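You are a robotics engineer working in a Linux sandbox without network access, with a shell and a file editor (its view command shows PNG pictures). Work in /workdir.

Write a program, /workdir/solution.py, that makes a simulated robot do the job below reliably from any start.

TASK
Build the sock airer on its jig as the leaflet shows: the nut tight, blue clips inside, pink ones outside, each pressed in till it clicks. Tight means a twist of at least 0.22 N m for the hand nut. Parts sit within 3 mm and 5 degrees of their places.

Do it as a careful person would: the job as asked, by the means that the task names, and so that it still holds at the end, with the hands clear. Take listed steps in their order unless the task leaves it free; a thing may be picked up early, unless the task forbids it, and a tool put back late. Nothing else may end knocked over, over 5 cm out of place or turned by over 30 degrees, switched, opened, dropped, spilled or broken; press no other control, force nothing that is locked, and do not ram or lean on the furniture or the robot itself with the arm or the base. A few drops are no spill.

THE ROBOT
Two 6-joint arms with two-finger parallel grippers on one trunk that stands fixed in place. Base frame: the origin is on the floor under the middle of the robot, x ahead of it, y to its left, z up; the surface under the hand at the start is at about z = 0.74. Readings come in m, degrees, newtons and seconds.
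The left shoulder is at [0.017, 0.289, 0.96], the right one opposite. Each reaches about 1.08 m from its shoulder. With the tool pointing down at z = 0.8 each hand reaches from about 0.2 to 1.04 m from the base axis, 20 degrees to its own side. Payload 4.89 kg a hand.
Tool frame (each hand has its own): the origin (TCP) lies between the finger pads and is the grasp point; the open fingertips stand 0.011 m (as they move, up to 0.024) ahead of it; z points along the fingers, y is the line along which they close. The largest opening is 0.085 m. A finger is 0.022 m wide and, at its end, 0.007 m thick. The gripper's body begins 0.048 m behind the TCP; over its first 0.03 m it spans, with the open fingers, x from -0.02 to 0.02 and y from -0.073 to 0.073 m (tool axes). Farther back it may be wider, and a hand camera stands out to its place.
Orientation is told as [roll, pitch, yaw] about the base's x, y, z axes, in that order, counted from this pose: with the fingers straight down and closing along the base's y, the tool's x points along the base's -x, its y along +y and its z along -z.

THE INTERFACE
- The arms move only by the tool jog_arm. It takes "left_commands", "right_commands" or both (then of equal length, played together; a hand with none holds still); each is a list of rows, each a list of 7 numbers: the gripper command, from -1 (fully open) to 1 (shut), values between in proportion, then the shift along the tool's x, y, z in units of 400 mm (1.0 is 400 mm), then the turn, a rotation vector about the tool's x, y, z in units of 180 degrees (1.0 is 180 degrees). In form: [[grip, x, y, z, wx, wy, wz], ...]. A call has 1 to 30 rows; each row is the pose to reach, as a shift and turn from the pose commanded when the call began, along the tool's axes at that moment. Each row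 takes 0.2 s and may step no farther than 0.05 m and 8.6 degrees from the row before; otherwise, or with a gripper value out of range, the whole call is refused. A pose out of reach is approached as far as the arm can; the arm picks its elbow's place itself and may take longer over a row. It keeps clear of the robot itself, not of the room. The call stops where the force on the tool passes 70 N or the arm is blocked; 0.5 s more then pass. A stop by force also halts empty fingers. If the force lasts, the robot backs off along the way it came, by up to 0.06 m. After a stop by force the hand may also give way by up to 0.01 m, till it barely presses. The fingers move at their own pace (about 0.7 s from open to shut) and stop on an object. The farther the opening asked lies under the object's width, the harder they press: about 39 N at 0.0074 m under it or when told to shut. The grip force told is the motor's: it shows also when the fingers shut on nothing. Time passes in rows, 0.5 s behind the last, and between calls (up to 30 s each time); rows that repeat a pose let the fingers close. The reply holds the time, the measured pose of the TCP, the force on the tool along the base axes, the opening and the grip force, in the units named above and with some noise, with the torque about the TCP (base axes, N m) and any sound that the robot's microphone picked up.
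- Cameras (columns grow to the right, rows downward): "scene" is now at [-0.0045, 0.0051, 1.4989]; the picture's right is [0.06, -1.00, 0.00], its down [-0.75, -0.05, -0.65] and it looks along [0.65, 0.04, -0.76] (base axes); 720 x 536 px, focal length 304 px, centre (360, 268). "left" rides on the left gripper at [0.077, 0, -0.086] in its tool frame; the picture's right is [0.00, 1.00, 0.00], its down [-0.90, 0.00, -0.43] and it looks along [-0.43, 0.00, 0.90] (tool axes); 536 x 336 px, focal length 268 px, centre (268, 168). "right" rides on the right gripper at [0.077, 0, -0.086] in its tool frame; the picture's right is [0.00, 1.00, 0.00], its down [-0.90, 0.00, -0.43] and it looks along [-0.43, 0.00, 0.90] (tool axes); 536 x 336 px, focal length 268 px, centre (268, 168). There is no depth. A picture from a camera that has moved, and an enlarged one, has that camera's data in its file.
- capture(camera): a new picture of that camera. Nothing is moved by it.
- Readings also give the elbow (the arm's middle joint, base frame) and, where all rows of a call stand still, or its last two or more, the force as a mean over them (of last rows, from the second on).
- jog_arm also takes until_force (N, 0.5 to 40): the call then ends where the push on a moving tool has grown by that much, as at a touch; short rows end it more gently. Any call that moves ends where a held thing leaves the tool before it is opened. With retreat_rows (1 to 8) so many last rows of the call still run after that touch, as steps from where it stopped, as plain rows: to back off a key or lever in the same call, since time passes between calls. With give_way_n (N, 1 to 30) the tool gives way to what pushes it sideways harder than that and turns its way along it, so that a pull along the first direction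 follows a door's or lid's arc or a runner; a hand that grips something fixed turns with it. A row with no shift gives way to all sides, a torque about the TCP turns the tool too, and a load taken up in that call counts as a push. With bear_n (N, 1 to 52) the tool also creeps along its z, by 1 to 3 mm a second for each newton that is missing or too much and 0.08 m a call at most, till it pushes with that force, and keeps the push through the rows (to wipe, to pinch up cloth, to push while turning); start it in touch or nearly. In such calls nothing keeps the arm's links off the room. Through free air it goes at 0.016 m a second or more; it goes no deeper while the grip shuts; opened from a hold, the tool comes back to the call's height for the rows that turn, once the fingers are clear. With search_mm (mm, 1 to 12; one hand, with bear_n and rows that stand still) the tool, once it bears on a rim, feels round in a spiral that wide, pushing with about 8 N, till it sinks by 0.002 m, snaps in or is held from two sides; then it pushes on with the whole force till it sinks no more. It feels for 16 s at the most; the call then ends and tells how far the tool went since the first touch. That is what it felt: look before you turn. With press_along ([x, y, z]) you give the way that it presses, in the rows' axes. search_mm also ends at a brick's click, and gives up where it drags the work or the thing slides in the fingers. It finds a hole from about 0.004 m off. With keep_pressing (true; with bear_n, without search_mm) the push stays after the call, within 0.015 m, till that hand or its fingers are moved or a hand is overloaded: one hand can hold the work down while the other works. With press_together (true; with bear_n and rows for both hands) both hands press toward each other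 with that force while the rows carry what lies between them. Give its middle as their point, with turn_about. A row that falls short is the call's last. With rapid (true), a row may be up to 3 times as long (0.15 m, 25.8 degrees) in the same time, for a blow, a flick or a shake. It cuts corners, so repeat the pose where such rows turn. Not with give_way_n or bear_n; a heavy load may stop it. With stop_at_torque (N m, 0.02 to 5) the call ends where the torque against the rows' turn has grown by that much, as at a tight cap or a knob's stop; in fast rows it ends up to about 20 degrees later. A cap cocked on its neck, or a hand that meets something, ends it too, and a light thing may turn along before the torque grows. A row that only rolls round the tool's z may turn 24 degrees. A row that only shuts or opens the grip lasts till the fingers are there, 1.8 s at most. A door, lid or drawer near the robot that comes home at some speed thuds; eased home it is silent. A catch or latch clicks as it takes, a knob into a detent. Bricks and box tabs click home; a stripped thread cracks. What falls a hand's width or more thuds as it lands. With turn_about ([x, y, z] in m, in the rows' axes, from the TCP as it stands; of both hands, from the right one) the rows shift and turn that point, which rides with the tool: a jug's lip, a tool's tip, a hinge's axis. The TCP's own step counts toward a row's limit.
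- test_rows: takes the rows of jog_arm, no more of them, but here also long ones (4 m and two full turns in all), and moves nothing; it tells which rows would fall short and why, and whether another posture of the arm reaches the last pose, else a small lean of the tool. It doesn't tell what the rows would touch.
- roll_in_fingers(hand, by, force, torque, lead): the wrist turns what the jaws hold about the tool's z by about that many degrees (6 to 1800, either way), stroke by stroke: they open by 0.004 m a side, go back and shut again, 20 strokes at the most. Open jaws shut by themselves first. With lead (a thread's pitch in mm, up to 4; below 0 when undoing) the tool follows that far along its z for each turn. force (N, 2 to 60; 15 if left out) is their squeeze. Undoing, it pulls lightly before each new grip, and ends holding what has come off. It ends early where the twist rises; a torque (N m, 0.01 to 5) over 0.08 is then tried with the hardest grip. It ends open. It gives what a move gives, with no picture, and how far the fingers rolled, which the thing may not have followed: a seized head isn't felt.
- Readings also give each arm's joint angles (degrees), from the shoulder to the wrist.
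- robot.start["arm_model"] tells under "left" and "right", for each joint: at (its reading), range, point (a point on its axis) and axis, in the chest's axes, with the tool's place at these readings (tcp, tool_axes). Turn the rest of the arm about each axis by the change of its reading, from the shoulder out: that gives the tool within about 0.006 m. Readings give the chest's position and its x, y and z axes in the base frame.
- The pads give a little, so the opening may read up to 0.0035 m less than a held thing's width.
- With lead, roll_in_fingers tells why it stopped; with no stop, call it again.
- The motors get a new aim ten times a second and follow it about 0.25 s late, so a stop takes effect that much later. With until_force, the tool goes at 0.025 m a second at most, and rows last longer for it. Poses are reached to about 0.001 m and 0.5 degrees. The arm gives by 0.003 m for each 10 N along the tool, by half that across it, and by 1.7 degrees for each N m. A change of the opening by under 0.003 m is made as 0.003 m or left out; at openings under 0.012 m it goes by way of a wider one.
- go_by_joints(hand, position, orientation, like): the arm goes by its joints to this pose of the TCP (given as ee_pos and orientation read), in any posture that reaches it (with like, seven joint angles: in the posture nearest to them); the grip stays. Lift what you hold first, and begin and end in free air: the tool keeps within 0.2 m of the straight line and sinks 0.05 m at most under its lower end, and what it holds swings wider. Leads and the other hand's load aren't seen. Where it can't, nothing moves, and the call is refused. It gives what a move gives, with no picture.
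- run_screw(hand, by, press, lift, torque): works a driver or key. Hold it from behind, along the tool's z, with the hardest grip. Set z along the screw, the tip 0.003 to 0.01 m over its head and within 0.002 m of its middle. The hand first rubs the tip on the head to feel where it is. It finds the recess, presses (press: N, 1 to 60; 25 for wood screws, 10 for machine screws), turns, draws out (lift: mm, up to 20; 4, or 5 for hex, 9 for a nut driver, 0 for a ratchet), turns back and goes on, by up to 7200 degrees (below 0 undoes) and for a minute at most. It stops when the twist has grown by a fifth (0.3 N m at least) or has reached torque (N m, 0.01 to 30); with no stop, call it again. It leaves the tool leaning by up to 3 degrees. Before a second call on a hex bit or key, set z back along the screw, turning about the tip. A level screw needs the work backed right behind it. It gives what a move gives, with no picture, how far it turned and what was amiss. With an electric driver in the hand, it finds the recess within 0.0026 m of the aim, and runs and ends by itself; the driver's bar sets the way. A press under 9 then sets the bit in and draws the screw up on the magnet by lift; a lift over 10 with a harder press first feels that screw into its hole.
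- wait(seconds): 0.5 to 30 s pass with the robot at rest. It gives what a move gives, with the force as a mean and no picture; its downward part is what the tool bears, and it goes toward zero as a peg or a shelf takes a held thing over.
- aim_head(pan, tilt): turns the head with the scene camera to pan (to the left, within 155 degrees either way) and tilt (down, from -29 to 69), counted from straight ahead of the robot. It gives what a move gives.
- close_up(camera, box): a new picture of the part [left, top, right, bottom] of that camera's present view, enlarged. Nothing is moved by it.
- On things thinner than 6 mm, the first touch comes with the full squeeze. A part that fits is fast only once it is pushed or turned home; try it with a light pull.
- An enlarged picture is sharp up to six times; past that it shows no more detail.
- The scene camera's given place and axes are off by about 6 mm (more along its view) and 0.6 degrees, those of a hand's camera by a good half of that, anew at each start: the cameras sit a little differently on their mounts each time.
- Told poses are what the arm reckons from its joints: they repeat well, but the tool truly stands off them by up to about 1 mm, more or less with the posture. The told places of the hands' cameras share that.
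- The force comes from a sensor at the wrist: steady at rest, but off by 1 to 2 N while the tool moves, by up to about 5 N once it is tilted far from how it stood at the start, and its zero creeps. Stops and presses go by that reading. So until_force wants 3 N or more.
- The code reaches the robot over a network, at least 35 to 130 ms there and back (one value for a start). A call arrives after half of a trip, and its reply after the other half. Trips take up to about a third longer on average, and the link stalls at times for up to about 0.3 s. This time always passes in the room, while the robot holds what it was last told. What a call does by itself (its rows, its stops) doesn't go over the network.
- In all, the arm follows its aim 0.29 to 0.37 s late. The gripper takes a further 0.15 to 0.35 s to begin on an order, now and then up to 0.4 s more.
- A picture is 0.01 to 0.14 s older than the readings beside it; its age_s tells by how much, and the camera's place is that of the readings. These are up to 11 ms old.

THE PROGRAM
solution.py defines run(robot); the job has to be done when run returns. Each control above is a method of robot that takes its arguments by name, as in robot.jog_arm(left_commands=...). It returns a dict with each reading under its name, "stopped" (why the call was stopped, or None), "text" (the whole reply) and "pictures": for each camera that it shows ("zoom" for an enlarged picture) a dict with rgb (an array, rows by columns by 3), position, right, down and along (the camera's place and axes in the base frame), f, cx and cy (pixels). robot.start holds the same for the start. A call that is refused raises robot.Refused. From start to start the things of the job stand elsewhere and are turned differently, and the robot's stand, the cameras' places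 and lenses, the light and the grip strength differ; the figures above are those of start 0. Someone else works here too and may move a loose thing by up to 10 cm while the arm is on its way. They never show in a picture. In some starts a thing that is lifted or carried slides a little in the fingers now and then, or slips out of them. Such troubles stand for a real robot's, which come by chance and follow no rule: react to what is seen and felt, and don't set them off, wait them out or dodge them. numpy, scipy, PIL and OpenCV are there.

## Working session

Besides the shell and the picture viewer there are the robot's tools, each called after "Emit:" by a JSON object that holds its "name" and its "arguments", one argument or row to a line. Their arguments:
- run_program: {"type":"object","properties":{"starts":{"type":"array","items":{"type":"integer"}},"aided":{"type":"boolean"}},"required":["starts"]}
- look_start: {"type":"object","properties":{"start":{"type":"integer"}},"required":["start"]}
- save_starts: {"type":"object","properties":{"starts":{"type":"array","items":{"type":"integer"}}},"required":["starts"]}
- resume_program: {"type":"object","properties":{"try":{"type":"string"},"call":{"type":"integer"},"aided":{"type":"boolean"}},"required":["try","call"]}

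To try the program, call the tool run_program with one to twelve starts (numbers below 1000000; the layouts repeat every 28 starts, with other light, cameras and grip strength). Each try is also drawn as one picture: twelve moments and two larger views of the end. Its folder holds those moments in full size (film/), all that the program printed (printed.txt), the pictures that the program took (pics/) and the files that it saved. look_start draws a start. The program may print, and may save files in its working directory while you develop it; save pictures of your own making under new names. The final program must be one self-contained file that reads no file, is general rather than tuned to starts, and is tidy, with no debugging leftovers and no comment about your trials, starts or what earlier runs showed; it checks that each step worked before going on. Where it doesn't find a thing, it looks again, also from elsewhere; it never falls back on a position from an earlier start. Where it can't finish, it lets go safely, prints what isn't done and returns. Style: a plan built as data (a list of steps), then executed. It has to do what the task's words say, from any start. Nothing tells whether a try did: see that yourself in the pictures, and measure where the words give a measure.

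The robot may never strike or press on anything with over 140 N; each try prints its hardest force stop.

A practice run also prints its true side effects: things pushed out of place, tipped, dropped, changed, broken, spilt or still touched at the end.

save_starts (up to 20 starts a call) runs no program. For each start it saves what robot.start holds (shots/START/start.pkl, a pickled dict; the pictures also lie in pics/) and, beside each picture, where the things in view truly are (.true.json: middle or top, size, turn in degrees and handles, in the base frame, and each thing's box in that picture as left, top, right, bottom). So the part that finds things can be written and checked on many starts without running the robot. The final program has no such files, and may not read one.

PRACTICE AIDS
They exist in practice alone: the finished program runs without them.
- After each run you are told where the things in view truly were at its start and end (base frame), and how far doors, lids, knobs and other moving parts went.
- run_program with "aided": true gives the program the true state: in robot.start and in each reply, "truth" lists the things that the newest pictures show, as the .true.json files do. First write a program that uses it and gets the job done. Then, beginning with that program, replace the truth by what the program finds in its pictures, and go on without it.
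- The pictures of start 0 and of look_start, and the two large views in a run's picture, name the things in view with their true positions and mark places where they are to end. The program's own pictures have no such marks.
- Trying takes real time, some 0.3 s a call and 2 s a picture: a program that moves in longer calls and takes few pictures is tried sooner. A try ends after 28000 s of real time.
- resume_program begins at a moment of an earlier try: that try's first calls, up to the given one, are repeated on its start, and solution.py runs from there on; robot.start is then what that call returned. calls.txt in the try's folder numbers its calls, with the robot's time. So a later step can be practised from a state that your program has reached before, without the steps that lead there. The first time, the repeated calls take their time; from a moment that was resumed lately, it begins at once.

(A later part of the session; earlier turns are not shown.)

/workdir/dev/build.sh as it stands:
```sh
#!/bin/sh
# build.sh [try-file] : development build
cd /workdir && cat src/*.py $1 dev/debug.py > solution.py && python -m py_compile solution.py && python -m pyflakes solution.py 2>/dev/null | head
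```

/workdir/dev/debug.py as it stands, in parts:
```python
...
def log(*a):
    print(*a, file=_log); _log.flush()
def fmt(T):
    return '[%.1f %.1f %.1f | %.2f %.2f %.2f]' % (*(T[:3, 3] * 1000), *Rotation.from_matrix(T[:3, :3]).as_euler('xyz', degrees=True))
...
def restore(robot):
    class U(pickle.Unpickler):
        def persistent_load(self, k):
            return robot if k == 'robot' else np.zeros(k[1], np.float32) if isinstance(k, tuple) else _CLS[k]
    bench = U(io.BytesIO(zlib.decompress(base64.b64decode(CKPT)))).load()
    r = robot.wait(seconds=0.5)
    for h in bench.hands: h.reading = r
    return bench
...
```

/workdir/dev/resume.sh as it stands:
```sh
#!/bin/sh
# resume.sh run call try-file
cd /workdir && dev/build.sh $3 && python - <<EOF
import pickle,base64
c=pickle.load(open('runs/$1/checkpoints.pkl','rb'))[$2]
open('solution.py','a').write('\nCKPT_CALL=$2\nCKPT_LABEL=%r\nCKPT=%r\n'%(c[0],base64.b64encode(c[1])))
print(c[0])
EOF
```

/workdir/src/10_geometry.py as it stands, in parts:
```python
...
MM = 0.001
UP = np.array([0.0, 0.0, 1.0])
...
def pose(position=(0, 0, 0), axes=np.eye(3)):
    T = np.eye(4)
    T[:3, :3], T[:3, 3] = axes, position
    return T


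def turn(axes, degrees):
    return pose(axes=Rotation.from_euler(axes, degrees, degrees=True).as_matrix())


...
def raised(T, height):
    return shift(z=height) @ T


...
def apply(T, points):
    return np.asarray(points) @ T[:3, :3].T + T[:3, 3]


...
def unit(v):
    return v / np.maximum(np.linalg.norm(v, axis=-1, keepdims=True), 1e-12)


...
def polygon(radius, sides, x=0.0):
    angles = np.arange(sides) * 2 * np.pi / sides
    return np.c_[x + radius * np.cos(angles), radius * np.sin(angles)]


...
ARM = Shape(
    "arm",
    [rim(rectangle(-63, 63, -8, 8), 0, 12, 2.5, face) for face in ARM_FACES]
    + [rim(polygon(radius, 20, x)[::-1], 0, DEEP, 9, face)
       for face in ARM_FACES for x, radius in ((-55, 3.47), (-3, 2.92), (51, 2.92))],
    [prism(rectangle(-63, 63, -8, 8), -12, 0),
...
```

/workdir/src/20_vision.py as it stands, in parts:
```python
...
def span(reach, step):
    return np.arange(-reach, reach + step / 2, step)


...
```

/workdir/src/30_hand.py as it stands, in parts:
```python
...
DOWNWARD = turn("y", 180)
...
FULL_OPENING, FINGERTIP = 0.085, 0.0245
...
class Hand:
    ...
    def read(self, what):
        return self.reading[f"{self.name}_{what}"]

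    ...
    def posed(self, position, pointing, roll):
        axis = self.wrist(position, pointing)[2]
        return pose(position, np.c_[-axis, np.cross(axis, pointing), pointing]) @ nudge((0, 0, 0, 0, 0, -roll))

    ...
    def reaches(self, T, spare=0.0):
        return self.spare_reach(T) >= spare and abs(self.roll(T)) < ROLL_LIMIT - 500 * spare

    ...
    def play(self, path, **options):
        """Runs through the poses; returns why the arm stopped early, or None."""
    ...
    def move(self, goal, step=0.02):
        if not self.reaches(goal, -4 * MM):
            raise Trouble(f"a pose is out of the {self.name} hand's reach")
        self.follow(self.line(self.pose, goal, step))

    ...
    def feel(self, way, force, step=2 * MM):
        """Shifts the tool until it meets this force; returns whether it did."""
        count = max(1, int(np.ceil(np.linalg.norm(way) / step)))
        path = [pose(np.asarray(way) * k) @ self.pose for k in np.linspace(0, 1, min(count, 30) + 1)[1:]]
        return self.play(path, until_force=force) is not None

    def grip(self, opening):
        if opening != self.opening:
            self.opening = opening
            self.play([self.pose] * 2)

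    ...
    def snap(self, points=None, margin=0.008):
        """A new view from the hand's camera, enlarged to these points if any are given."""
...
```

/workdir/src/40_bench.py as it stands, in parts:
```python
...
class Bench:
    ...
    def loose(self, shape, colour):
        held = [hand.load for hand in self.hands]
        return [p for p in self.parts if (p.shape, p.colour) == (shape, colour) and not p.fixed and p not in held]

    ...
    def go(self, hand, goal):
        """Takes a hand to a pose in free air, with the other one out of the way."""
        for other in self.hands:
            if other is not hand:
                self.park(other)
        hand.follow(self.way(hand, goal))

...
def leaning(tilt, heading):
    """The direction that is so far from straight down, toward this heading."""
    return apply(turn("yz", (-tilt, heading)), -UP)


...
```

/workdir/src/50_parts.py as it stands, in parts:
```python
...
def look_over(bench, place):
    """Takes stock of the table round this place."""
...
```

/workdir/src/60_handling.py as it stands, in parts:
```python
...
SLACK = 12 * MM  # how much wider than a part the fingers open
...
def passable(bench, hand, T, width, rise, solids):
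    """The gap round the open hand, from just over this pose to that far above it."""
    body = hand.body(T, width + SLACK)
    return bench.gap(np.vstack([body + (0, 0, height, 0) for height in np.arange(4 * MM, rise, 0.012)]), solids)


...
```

```bash
cd /workdir && awk '/CHECKPOINT 233/,/CHECKPOINT 2[6-9][0-9]/' runs/022_start8/log.txt | cut -c1-330 | head -60; cat runs/022_start8/printed.txt
```

```text
CHECKPOINT 233 fit blue clip 3
CHOOSE_ROUTE -> cost 4 right blue clip at [579.5 -400.3 809.8 | -0.00 -0.00 -2.21] tool [579.5 -400.3 813.3 | -0.00 -0.00 -2.21] hold [-0.0 0.0 3.5 | 0.00 0.00 0.00] rolls 11 68 spare 0.214 0.207
    t602.2 r 16  [0.5795, -0.3998, 0.8468] [0.4, -0.2, -2.0] F [-0.7, 1.0, -0.6] w 0.0237 0.1 
  fit 161 clip blue [579.7 -400.6 809.8 | -0.00 -0.00 -1.87] seen 0.96 of 140 f 1096
  fit 162 clip blue [579.7 -400.6 809.8 | -0.00 -0.01 -1.94] seen 0.92 of 140 f 1096
    settle x1 [0.5795, -0.4007, 0.8479] [0.4, -0.2, -2.1] key err [-0.14  0.07 -0.39] ang 0.47
    t606.3 r 12 {'until_force': 5} [0.5795, -0.4007, 0.8131] [0.4, -0.2, -2.1] F [-1.4, 0.7, -1.1] w 0.0237 0.2 
    t608.0 r 2  [0.5795, -0.4007, 0.8131] [0.4, -0.2, -2.1] F [-1.4, 0.6, -1.2] w 0.012 40.9 
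    t609.3 r 3 {'until_force': 15} [0.5796, -0.4008, 0.8269] [0.4, -0.2, -2.1] F [-1.1, 1.6, -1.3] w 0.012 40.9 
PICK -> [-0.2 0.0 3.3 | 0.00 0.00 0.00] key [-0.21  0.   66.31]
    t611.3 r 23  [0.5814, -0.3851, 0.9602] [0.3, -0.4, 1.9] F [-0.6, 0.5, -1.6] w 0.0 33.2 heard: thud | stopped in row 7 (right hand): the held thing left the tool; the commanded pose is now the measured one
TROUBLE the right hand did not get where it was sent: stopped in row 7 (right hand): the held thing left the tool; the commanded pose is now the measured one
CHECKPOINT 242 fit blue clip 3
CHOOSE_ROUTE -> cost 2 right blue clip at [683.4 -404.3 809.8 | -0.00 -0.00 -2.21] tool [683.4 -404.3 813.3 | -0.00 -0.00 -2.21] hold [-0.0 0.0 3.5 | 0.00 0.00 0.00] rolls 9 68 spare 0.291 0.207
    t615.2 r 2  [0.5814, -0.3848, 0.9602] [0.4, -0.4, 1.9] F [-1.2, 0.2, -2.0] w 0.0239 0.0 
    t616.9 r 5  [0.6832, -0.4048, 0.8479] [0.0, -0.1, -2.0] F [-1.4, 1.2, -1.2] w 0.0239 0.0 
  fit 163 clip blue [683.4 -404.6 809.8 | -0.00 -0.00 -2.02] seen 0.94 of 140 f 1106
  fit 164 clip blue [683.4 -404.6 809.8 | -0.00 -0.00 -2.21] seen 0.95 of 140 f 1106
    settle x0 [0.6832, -0.4048, 0.8479] [0.0, -0.1, -2.0] key err [-0.13 -0.16 -0.4 ] ang 0.23
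    t620.1 r 12 {'until_force': 5} [0.6835, -0.405, 0.8134] [0.0, -0.2, -2.0] F [-0.7, 0.7, -1.5] w 0.0239 0.0 
    t621.6 r 2  [0.6835, -0.405, 0.8134] [0.0, -0.2, -2.0] F [-0.8, 1.0, -1.4] w 0.012 40.9 
    t622.9 r 3 {'until_force': 15} [0.6837, -0.405, 0.8268] [0.0, -0.2, -2.0] F [-1.2, 0.4, -1.6] w 0.012 40.9 
PICK -> [0.2 0.0 3.6 | 0.00 0.00 0.00] key [ 0.16  0.   66.6 ]
    t628.4 r 23  [0.6253, -0.0207, 0.9238] [0.1, 0.0, 91.4] F [-0.2, 0.2, 0.4] w 0.012 40.9 
  fit 165 clip None [625.1 -20.6 922.2 | 0.16 2.90 91.41] seen 0.61 of 140 f 612
  fit 166 clip None [625.5 -20.1 916.9 | 0.42 0.27 91.40] seen 0.78 of 140 f 612
MEASURE_HOLD -> [-0.6 -0.2 6.9 | -0.32 0.27 -0.00] key [-0.3   0.14 69.92]
  fit 167 arm green [624.0 -18.4 829.8 | -0.00 -0.00 91.78] seen 1.00 of 50 f 612
    settle x1 [0.6244, -0.022, 0.9033] [0.1, 0.0, 91.9] key err [ 0.03 -0.29  0.57] ang 0.52
LINE_UP -> in seat frame [0.0 -0.5 11.6 | 0.42 0.28 0.13] key err [-0.29 -0.02 11.57]
    t634.4 r 24 {'until_force': 7} [0.6246, -0.0217, 0.8925] [0.1, -0.1, 91.9] F [-1.7, 1.8, 0.2] w 0.012 40.9 stopped in row 21 (right hand): touch
ENGAGE -> [0.3 -0.7 0.8 | 0.42 0.18 0.13]
    t637.4 r 21 {'until_force': 19} [0.6246, -0.0213, 0.8915] [0.0, -0.1, 91.9] F [-1.5, 1.6, 0.2] w 0.012 40.7 heard: snap | stopped in row 12 (right hand): touch
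    t638.9 r 2  [0.6245, -0.0224, 0.8913] [0.1, -0.1, 91.9] F [-1.2, 0.8, -0.8] w 0.0237 0.1 
    t640.6 r 5  [0.6245, -0.0223, 0.9239] [0.1, -0.1, 91.9] F [-0.7, 0.8, -1.0] w 0.0237 0.1 
CHECKPOINT 255 fit blue clip 4
CHOOSE_ROUTE -> cost 5 right blue clip at [629.7 -448.2 809.8 | -0.00 -0.00 -2.21] tool [629.7 -448.2 813.3 | -0.00 -0.00 -2.21] hold [-0.0 0.0 3.5 | 0.00 0.00 0.00] rolls 14 -52 spare 0.264 0.283
    t644.2 r 14  [0.6292, -0.4478, 0.8494] [-0.3, 0.1, -2.4] F [-1.4, 0.8, -0.5] w 0.0237 0.0 
  fit 168 clip blue [629.7 -448.3 809.8 | -0.00 -0.00 -2.12] seen 1.00 of 140 f 1121
  fit 169 clip blue [629.7 -448.3 809.8 | -0.00 -0.01 -2.25] seen 1.00 of 140 f 1121
    settle x0 [0.6292, -0.4478, 0.8494] [-0.3, 0.1, -2.4] key err [-0.55  0.38  1.1 ] ang 0.35
    t647.4 r 12 {'until_force': 5} [0.6293, -0.4482, 0.815] [-0.3, 0.1, -2.3] F [-0.9, 0.9, -1.0] w 0.0237 0.0 
    t649.1 r 2  [0.6293, -0.4482, 0.815] [-0.3, 0.1, -2.3] F [-0.9, 0.8, -0.8] w 0.012 40.4 
    t650.4 r 3 {'until_force': 15} [0.6296, -0.4486, 0.8294] [-0.3, 0.1, -2.3] F [-0.7, 0.6, -1.2] w 0.012 40.7 
PICK -> [-0.4 0.0 5.2 | 0.00 0.00 0.00] key [-0.41  0.   68.2 ]
    t655.2 r 20  [0.556, -0.0603, 0.9262] [0.1, 0.2, -29.3] F [-1.1, 0.4, -0.4] w 0.012 41.1 
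  fit 170 clip None [557.0 -60.6 920.6 | 0.02 0.50 -29.30] seen 0.95 of 140 f 624
  fit 171 clip None [557.0 -60.6 920.6 | 0.02 0.49 -29.30] seen 0.95 of 140 f 624
MEASURE_HOLD -> [-1.1 0.2 5.6 | 0.08 0.30 0.00] key [-0.72  0.1  68.61]
  fit 172 arm green [555.0 -60.5 829.8 | -0.00 -0.00 151.09] seen 1.00 of 52 f 624
    settle x1 [0.5567, -0.061, 0.9014] [-0.3, -0.1, -28.7] key err [-0.33  0.28 -0.02] ang 0.48
LINE_UP -> in seat frame [-0.2 0.5 11.0 | -0.38 0.19 0.21] key err [-0.42  0.08 10.98]
    t660.8 r 24 {'until_force': 7} [0.5569, -0.0614, 0.8913] [-0.3, -0.1, -28.8] F [-1.6, 0.5, 1.0] w 0.012 40.8 stopped in row 18 (right hand): touch
ENGAGE -> [0.2 0.3 0.9 | -0.38 0.19 0.11]
    t663.4 r 21 {'until_force': 19} [0.5573, -0.0611, 0.8913] [-0.3, -0.1, -28.8] F [-2.0, 0.4, 1.7] w 0.012 41.0 stopped in row 11 (right hand): touch
    t666.8 r 21 {'until_force': 26} [0.5573, -0.0613, 0.89] [-0.2, -0.1, -28.8] F [-1.0, 0.0, 0.7] w 0.012 40.4 heard: snap | stopped in row 14 (right hand): touch
    t668.3 r 2  [0.5573, -0.0613, 0.89] [-0.2, -0.1, -28.8] F [-1.3, 0.5, -0.6] w 0.0237 0.2 
    t670.0 r 5  [0.5567, -0.0614, 0.9232] [-0.2, -0.1, -28.8] F [-0.9, 0.0, -0.8] w 0.0237 0.1 
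CHECKPOINT 268 fit blue clip 5
fit blue clip 3: the right hand did not get where it was sent: stopped in row 7 (right hand): the held thing left the tool; the commanded pose is now the measured one
The airer is built.
```

View /workdir/runs/022_start8/film.png

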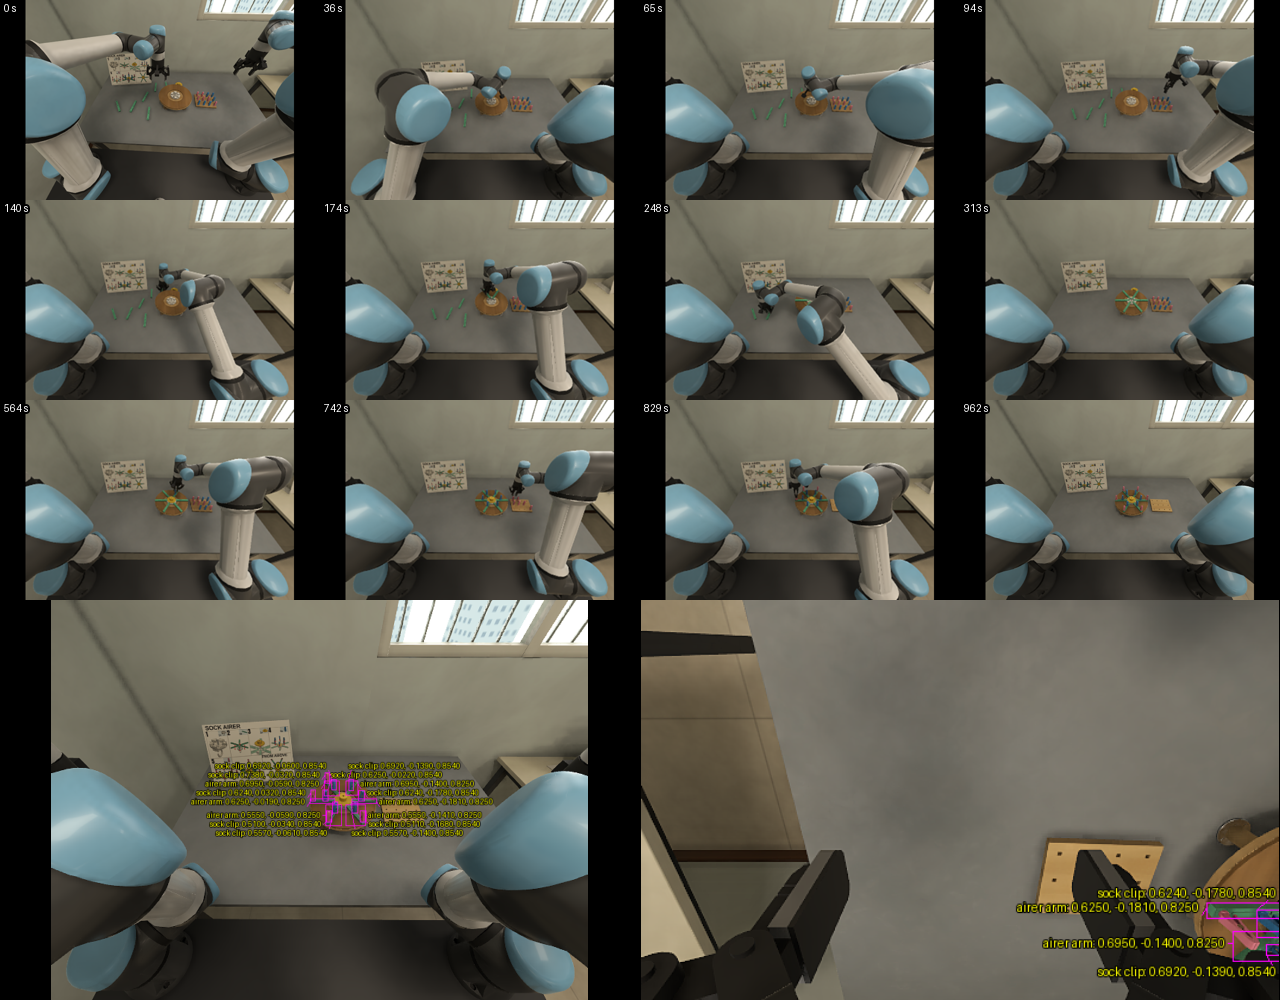

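```bash
cd /workdir && awk '/fit blue clip 6/,/fit pink clip 1/' runs/022_start8/log.txt | cut -c1-260 | head -30; grep -h -B6 -A3 "left the tool" runs/0{0,1,2}*/log.txt | grep -E "PICK|left the tool|until_force': 15" | grep -v TROUBLE | cut -c1-250
```

```text
CHECKPOINT 282 fit blue clip 6
    t702.5 r 15  [0.3605, -0.6, 1.0798] [0.1, 0.3, 0.1] F [-1.0, 0.6, -0.6] w 0.0237 0.1 
    t705.9 r 10  [0.605, -0.3698, 0.9771] [0.1, 0.0, 44.1] F [-1.2, -0.1, -0.8] w 0.0237 0.1 
    t707.7 r 2  [0.6049, -0.3699, 0.9772] [0.1, 0.0, 44.1] F [-1.1, 0.0, -0.9] w 0.0853 0.1 
  fit 178 board wood [631.8 -379.3 754.8 | -0.00 -0.00 -2.15] seen 0.68 of 117 f 268
  fit 179 board wood [631.8 -379.3 754.8 | -0.00 -0.00 -2.15] seen 0.68 of 117 f 268
TAKE_STOCK -> ga0 yn0 bc1 pc6 wb1
CHOOSE_ROUTE -> cost 2 right blue clip at [579.0 -400.4 809.8 | -0.00 -0.00 -2.15] tool [579.0 -400.4 813.3 | -0.00 -0.00 -2.15] hold [-0.0 0.0 3.5 | 0.00 0.00 0.00] rolls 11 80 spare 0.213 0.281
    t710.5 r 2  [0.6049, -0.3699, 0.9772] [0.1, 0.0, 44.1] F [-1.1, -0.1, -1.1] w 0.0244 0.0 
    t712.6 r 7  [0.5791, -0.4008, 0.8488] [0.0, 0.0, -2.0] F [-0.6, 1.0, -0.9] w 0.0244 0.0 
  fit 180 clip blue [580.0 -399.9 809.8 | -0.00 -0.00 -1.89] seen 1.00 of 140 f 1115
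  fit 181 clip blue [580.0 -399.9 809.8 | -0.00 -0.00 -1.90] seen 1.00 of 140 f 1115
    settle x1 [0.5802, -0.3998, 0.8479] [-0.1, 0.0, -2.0] key err [ 0.24  0.1  -0.4 ] ang 0.14
    t716.8 r 12 {'until_force': 5} [0.5807, -0.3999, 0.813] [-0.1, 0.0, -2.0] F [-0.5, 0.7, -0.7] w 0.0244 0.1 
    t718.4 r 2  [0.5806, -0.3999, 0.813] [-0.1, 0.0, -2.0] F [-0.7, 0.6, -0.7] w 0.012 41.2 
    t719.7 r 3 {'until_force': 15} [0.5803, -0.3997, 0.8264] [-0.1, 0.0, -2.0] F [-0.6, 0.2, -1.2] w 0.012 40.7 
PICK -> [0.7 0.0 3.2 | 0.00 0.00 0.00] key [ 0.74  0.   66.2 ]
    t724.4 r 19  [0.6248, -0.1775, 0.9243] [-0.5, -0.2, 90.4] F [-0.7, 0.5, -0.7] w 0.012 40.6 
  fit 182 clip None [624.9 -177.4 920.8 | -0.51 0.08 90.40] seen 0.83 of 140 f 607
  fit 183 clip None [624.9 -177.4 920.8 | -0.52 0.08 90.40] seen 0.83 of 140 f 607
MEASURE_HOLD -> [-0.1 -0.1 3.5 | 0.01 0.28 -0.00] key [ 0.19 -0.1  66.5 ]
  fit 184 arm green [625.1 -181.4 829.8 | -0.00 0.00 -89.06] seen 1.00 of 52 f 607
    settle x2 [0.6249, -0.1791, 0.8987] [0.1, -0.6, 90.8] key err [-0.2  -0.22 -0.6 ] ang 0.36
LINE_UP -> in seat frame [-0.6 0.1 10.4 | 0.09 -0.32 -0.14] key err [-0.22  0.2  10.4 ]
    t731.0 r 24 {'until_force': 7} [0.6253, -0.1784, 0.8891] [0.1, -0.7, 90.8] F [-0.6, 0.4, 0.7] w 0.012 41.3 stopped in row 19 (right hand): touch
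ENGAGE -> [0.1 -0.3 0.8 | 0.09 -0.42 -0.14]
    t733.7 r 21 {'until_force': 19} [0.6259, -0.1782, 0.8877] [0.1, -0.6, 90.9] F [-1.2, 0.6, -1.8] w 0.012 40.5 heard: snap | stopped in row 11 (right hand): touch
    t735.1 r 2  [0.6259, -0.1783, 0.8877] [0.1, -0.6, 90.9] F [-0.8, 0.3, -0.9] w 0.0237 0.1 
    t736.8 r 5  [0.6256, -0.1781, 0.9212] [0.1, -0.6, 90.9] F [-1.1, 0.2, -0.5] w 0.0237 0.1 
CHECKPOINT 302 fit pink clip 1
    t144.6 l 3 {'until_force': 15} [0.7321, 0.3873, 0.7791] [0.3, 0.0, -3.8] F [0.3, -0.2, -0.7] w 0.0161 31.1 
PICK -> [-8.3 0.0 14.0 | 0.00 0.00 0.00] key [46.73  0.   25.99]
    t148.0 l 23  [0.7569, 0.221, 0.9188] [0.4, 0.3, -16.7] F [0.1, 0.2, 0.3] w 0.0 24.8 stopped in row 12 (left hand): the held thing left the tool; the commanded pose is now the measured one
    t151.9 l 10 {'until_force': 15} [0.7566, 0.2212, 0.9587] [0.3, 0.2, -16.7] F [0.1, 0.4, -0.3] w 0.0 25.6 
    t142.5 l 3 {'until_force': 15} [0.8972, 0.2733, 0.782] [0.6, -17.8, 27.8] F [-0.5, 0.0, -0.5] w 0.0159 43.4 
PICK -> [-7.6 0.0 20.1 | 0.00 18.00 0.00] key [48.44  0.   14.5 ]
    t144.0 l 22  [0.8968, 0.2734, 0.8797] [0.6, -17.8, 27.8] F [0.2, 0.2, -0.2] w 0.0 35.5 stopped in row 4 (left hand): the held thing left the tool; the commanded pose is now the measured one
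    t147.8 l 10 {'until_force': 15} [0.8968, 0.2732, 0.92] [0.6, -17.8, 27.8] F [0.4, 0.5, 0.6] w 0.0 35.8 
    t183.0 l 3 {'until_force': 15} [0.5726, 0.1261, 0.78] [0.6, -0.4, -118.5] F [0.2, 0.4, -0.3] w 0.016 38.0 
PICK -> [8.2 0.0 14.9 | 0.00 0.00 0.00] key [63.23  0.   26.89]
    t186.1 l 43  [0.5942, 0.1205, 0.8792] [0.1, -0.4, -72.3] F [-0.2, 0.1, 0.4] w 0.0 30.4 heard: thud | stopped in row 12 (left hand): the held thing left the tool; the commanded pose is now the measured one
    t190.0 l 10 {'until_force': 15} [0.5941, 0.1205, 0.9193] [0.1, -0.4, -72.3] F [0.4, 0.5, -0.3] w 0.0 30.0 
    t609.3 r 3 {'until_force': 15} [0.5796, -0.4008, 0.8269] [0.4, -0.2, -2.1] F [-1.1, 1.6, -1.3] w 0.012 40.9 
PICK -> [-0.2 0.0 3.3 | 0.00 0.00 0.00] key [-0.21  0.   66.31]
    t611.3 r 23  [0.5814, -0.3851, 0.9602] [0.3, -0.4, 1.9] F [-0.6, 0.5, -1.6] w 0.0 33.2 heard: thud | stopped in row 7 (right hand): the held thing left the tool; the commanded pose is now the measured onegrep: runs/00*/log.txt: No such file or directory
```

```bash
cd /workdir && cp -r src /workdir/tmp/src_022 && cat > dev/try4.py <<'EOF'
def run(robot):
    b = restore(robot)
    part = b.loose(ARM, "green")[0]
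    solids = b.solids([part])
    opts = []
    for hand, x, heading, lean in itertools.product(b.hands, (0, -45, 45), range(0, 360, 15), span(45, 15)):
        axes = turn("ZY", (heading, lean)) @ DOWNWARD
        lowest = (-np.clip(0.07 * axes[2, 0], -0.01, 0.01), 0, FINGERTIP)
        T = pose(apply(part.pose, (x * MM, 0, 0)) - apply(axes, lowest)) @ axes
        if hand.reaches(T, 0.006) and hand.reaches(raised(T, 0.03), 0.004):
            gap = passable(b, hand, T, -SLACK, 0.1, solids)
            opts.append((0.1 * abs(lean) + 0.05 * abs(x) - 3 * min(gap / MM, 8), hand, T, x, heading, lean, gap))
    c, hand, T, *rest = min(opts, key=lambda o: o[0])
    log('DRAG', hand.name, fmt(T @ DOWNWARD), rest)
    hand.grip(0)
    b.go(hand, raised(T, 0.02))
    hand.snap()
    hand.feel(-UP * 0.026, 4, 1 * MM)
    away = unit((part.pose[:3, 3] - b.jig.pose[:3, 3]) * (1, 1, 0))
    hand.play([pose(away * k * 0.005 - UP * 0.003) @ hand.pose for k in range(12)])
    hand.snap()
    hand.move(raised(hand.pose, 0.03))
    hand.snap()
    look_over(b, part.pose[:2, 3])
    log([fmt(p.pose) for p in b.loose(ARM, "green")])
    pts = apply(b.jig.pose, np.c_[polygon(0.1, 8), np.full(8, -0.07)])
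    b.go(hand, hand.posed(np.array([0.45, 0.2, 0.82]), leaning(55, -45), 0))
    hand.snap()
EOF
dev/resume.sh 022_start11 154 dev/try4.py
```

```text
fit arm 6
```

Emit:
{"name": "resume_program", "arguments": {
  "try": "022_start11",
  "call": 154,
  "aided": true
}}

```text
start 11: the program ran to its end; ended at 331 s after 12 calls; force stops 0; side effects: none; picture: runs/023_start11/film.png
truly, at the start (base frame, m): airer arm middle [0.777, 0.11, 0.747], turned -14.0 degrees; airer arm middle [0.584, 0.169, 0.747], turned -159.0 degrees; airer arm middle [0.522, 0.03, 0.747], turned -176.0 degrees; airer arm middle [0.728, 0.189, 0.747], turned -151.0 degrees; airer arm middle [0.69, 0.356, 0.747], turned 85.0 degrees; airer arm middle [0.562, 0.339, 0.747], turned 84.0 degrees; sock clip middle [0.719, -0.455, 0.778], turned -34.0 degrees; sock clip middle [0.676, -0.426, 0.778], turned -34.0 degrees; sock clip middle [0.659, -0.358, 0.778], turned -34.0 degrees; sock clip middle [0.745, -0.417, 0.778], turned -34.0 degrees; sock clip middle [0.711, -0.282, 0.778], turned -34.0 degrees; sock clip middle [0.685, -0.32, 0.778], turned -34.0 degrees; sock clip middle [0.754, -0.312, 0.778], turned -34.0 degrees; sock clip middle [0.702, -0.388, 0.778], turned -34.0 degrees; sock clip middle [0.771, -0.379, 0.778], turned -34.0 degrees; sock clip middle [0.728, -0.35, 0.778], turned -34.0 degrees
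truly, at the end (base frame, m): airer arm middle [0.794, 0.161, 0.747], turned -14.0 degrees; airer arm middle [0.725, 0.031, 0.825], turned 90.0 degrees; airer arm middle [0.654, -0.009, 0.825], turned 150.0 degrees; airer arm middle [0.795, -0.01, 0.825], turned 30.0 degrees; airer arm middle [0.724, -0.131, 0.825], turned -91.0 degrees; airer arm middle [0.655, -0.091, 0.825], turned -150.0 degrees; sock clip middle [0.719, -0.455, 0.778], turned -34.0 degrees; sock clip middle [0.676, -0.426, 0.778], turned -34.0 degrees; sock clip middle [0.659, -0.358, 0.778], turned -34.0 degrees; sock clip middle [0.745, -0.417, 0.778], turned -34.0 degrees; sock clip middle [0.711, -0.282, 0.778], turned -34.0 degrees; sock clip middle [0.685, -0.32, 0.778], turned -34.0 degrees; sock clip middle [0.754, -0.312, 0.778], turned -34.0 degrees; sock clip middle [0.702, -0.388, 0.778], turned -34.0 degrees; sock clip middle [0.771, -0.379, 0.778], turned -34.0 degrees; sock clip middle [0.728, -0.35, 0.778], turned -34.0 degrees
CRASH NoWay('the left hand has no free way')
```

```bash
cd /workdir && cut -c1-220 runs/023_start11/log.txt | head -20; ls runs/023_start11/film runs/023_start11/pics; cat dev/mont.py; python - <<'EOF'
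import cv2,glob
a=cv2.imread(sorted(glob.glob('/workdir/runs/022_start8/film/*'))[-1]); print(a.shape, sorted(glob.glob('/workdir/runs/022_start8/film/*')))
EOF
```

```text
DRAG left [821.2 98.6 776.3 | 0.00 -0.00 60.00] [45, 60, np.float64(0.0), np.float64(0.007774625325835963)]
    t308.0 l 2  [0.7238, -0.1238, 0.867] [0.4, 0.4, -90.4] F [-0.4, 0.0, -0.2] w 0.0 28.8 
    t314.6 l 29  [0.8224, 0.0983, 0.7962] [0.1, -0.1, 59.6] F [-0.8, 0.2, 0.9] w 0.0 28.5 
    t320.1 l 26 {'until_force': 4} [0.8224, 0.0982, 0.776] [0.1, -0.1, 59.6] F [-0.2, 0.6, 2.1] w 0.0 27.9 stopped in row 24 (left hand): touch
    t323.2 l 12  [0.8393, 0.1494, 0.7758] [-0.1, 0.0, 59.6] F [0.5, -2.4, 7.0] w 0.0 28.9 
    t324.4 l 2  [0.8392, 0.1504, 0.8026] [0.1, -0.1, 59.6] F [0.5, -0.3, 0.5] w 0.0 28.7 
    t328.4 l 15  [0.7721, 0.1148, 0.9753] [-0.2, 0.0, 136.4] F [-0.4, -0.3, 0.6] w 0.0 28.2 
    t330.5 l 2  [0.772, 0.1145, 0.9754] [-0.1, 0.1, 136.7] F [-0.2, -0.4, 1.4] w 0.0851 0.1 
  fit 1 arm green [788.9 162.0 751.8 | 0.00 0.00 165.97] seen 0.84 of 115 f 268
  fit 2 arm green [788.9 162.0 751.8 | 0.00 0.00 165.98] seen 0.85 of 115 f 268
  fit 3 arm green [793.6 160.8 751.8 | -0.00 -0.00 -14.04] seen 1.00 of 121 f 268
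TAKE_STOCK -> ga1 yn1 bc6 pc6 wb1
['[793.6 160.8 751.8 | -0.00 -0.00 -14.04]']
TROUBLE the left hand has no free way
Traceback (most recent call last):
  File "solution.py", line 1521, in run
    _run(robot)
    ~~~~^^^^^^^
  File "solution.py", line 1408, in run
    b.go(hand, hand.posed(np.array([0.45, 0.2, 0.82]), leaning(55, -45), 0))
runs/023_start11/film:
00_0s.png
01_20s.png
02_43s.png
03_63s.png
04_86s.png
05_107s.png
06_140s.png
07_165s.png
08_200s.png
09_237s.png
10_279s.png
11_331s.png

runs/023_start11/pics:
187_zoom.json
187_zoom.png
192_left.json
192_left.png
195_left.json
195_left.png
197_left.json
197_left.png
200_left.json
200_left.png
import sys,cv2,numpy as np
# usage: mont.py out cols scale files...
out,cols,sc=sys.argv[1],int(sys.argv[2]),float(sys.argv[3])
ims=[]
for f in sys.argv[4:]:
    im=cv2.imread(f)
    im=cv2.resize(im,None,fx=sc,fy=sc,interpolation=cv2.INTER_CUBIC if sc>1 else cv2.INTER_AREA)
    cv2.putText(im,'/'.join(f.split('/')[-3::2])[-34:],(3,14),0,0.45,(0,255,255),1)
    ims.append(im)
H=max(i.shape[0] for i in ims);W=max(i.shape[1] for i in ims)
rows=(len(ims)+cols-1)//cols
M=np.zeros((rows*H,cols*W,3),np.uint8)
for k,i in enumerate(ims): M[k//cols*H:k//cols*H+i.shape[0],k%cols*W:k%cols*W+i.shape[1]]=i
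cv2.imwrite(out,M)
(400, 640, 3) ['/workdir/runs/022_start8/film/00_0s.png', '/workdir/runs/022_start8/film/01_36s.png', '/workdir/runs/022_start8/film/02_65s.png', '/workdir/runs/022_start8/film/03_94s.png', '/workdir/runs/022_start8/film/04_140s.png', '/workdir/runs/022_start8/film/05_174s.png', '/workdir/runs/022_start8/film/06_248s.png', '/workdir/runs/022_start8/film/07_313s.png', '/workdir/runs/022_start8/film/08_564s.png', '/workdir/runs/022_start8/film/09_742s.png', '/workdir/runs/022_start8/film/10_829s.png', '/workdir/runs/022_start8/film/11_962s.png']
```

View /workdir/runs/023_start11/film.png

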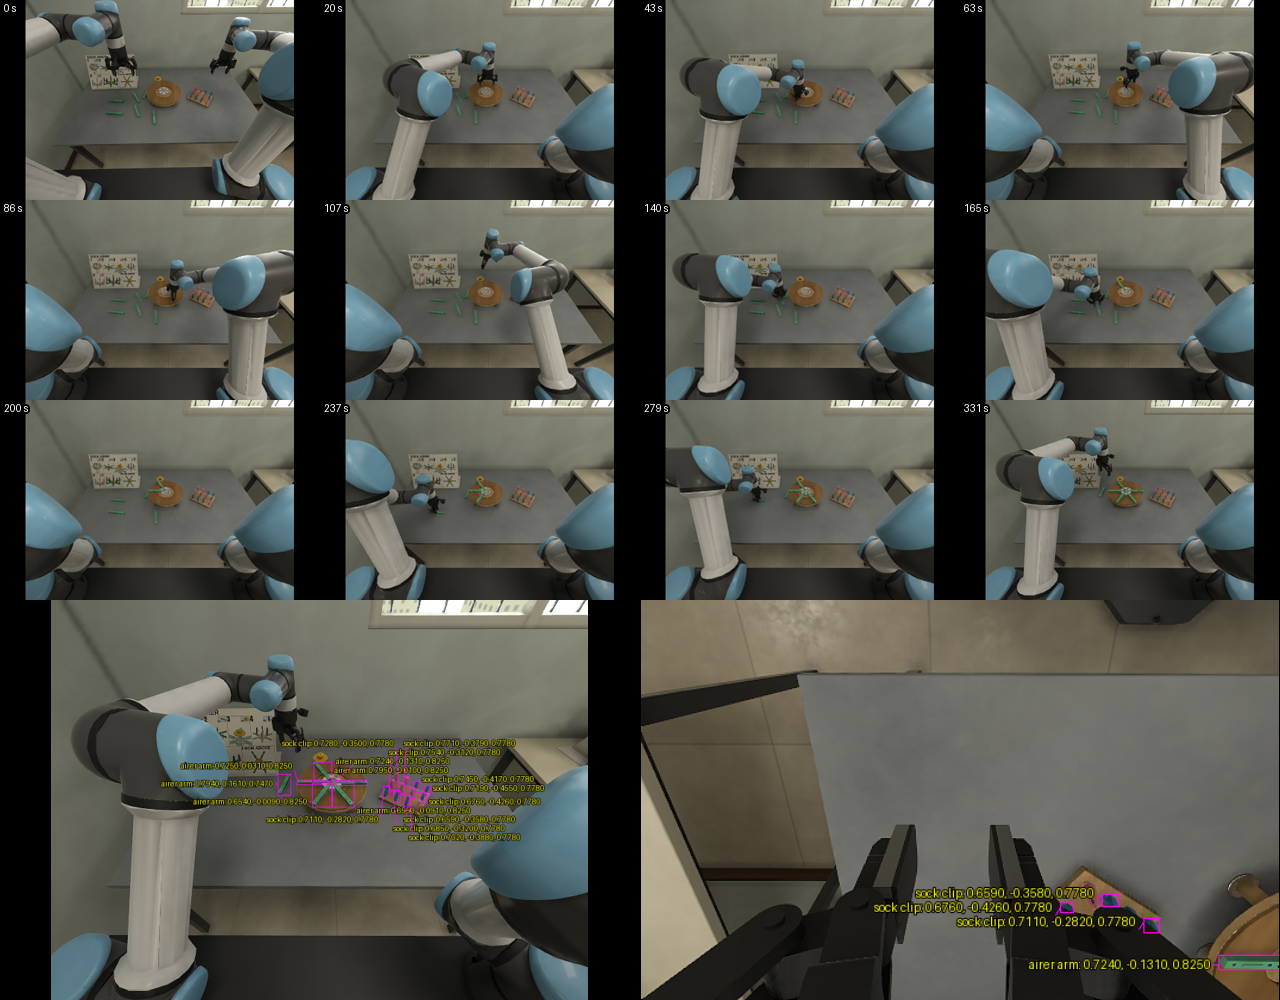

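```bash
cd /workdir && python - <<'EOF'
exec(open('/workdir/dev/lib.py').read())
import os
# find whole-field hand pictures with a low camera that look toward the jig
best=[]
for run in glob.glob('/workdir/runs/0*'):
    for j in glob.glob(run+'/pics/*.json'):
        if 'true' in j: continue
        d=json.load(open(j))
        if 'position' not in d: continue
        p=np.array(d['position']); a=np.array(d['along']); t=np.array([.68,-.08,.76])-p
        el=np.degrees(np.arcsin(-t[2]/np.linalg.norm(t)))
        c=a@unit(t)
        if d['f']<400 and c>0.8 and np.linalg.norm(t)<.6: best.append((el,j,c))
for b in sorted(best)[:6]: print(b)
EOF
```

```text
(np.float64(4.13210033715412), '/workdir/runs/004_start0/pics/029_right.json', np.float64(0.9758301820925107))
(np.float64(31.716934370602793), '/workdir/runs/020_start0/pics/077_left.json', np.float64(0.8166330449694187))
(np.float64(31.719221547777657), '/workdir/runs/015_start19/pics/077_left.json', np.float64(0.8391214672511639))
(np.float64(31.75752047964767), '/workdir/runs/014_start19/pics/077_left.json', np.float64(0.8395934299950613))
(np.float64(32.04482281244458), '/workdir/runs/020_start1/pics/075_left.json', np.float64(0.8328119415769021))
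(np.float64(32.12179885525113), '/workdir/runs/021_start1/pics/075_left.json', np.float64(0.830849893191318))
```

```bash
cd /workdir && python dev/mont.py tmp/a.png 1 1.6 runs/004_start0/pics/029_right.png && ls src && diff -r src tmp/src_022 && echo same
```

```text
10_geometry.py
20_vision.py
30_hand.py
40_bench.py
50_parts.py
60_handling.py
70_steps.py
80_plan.py
same
```

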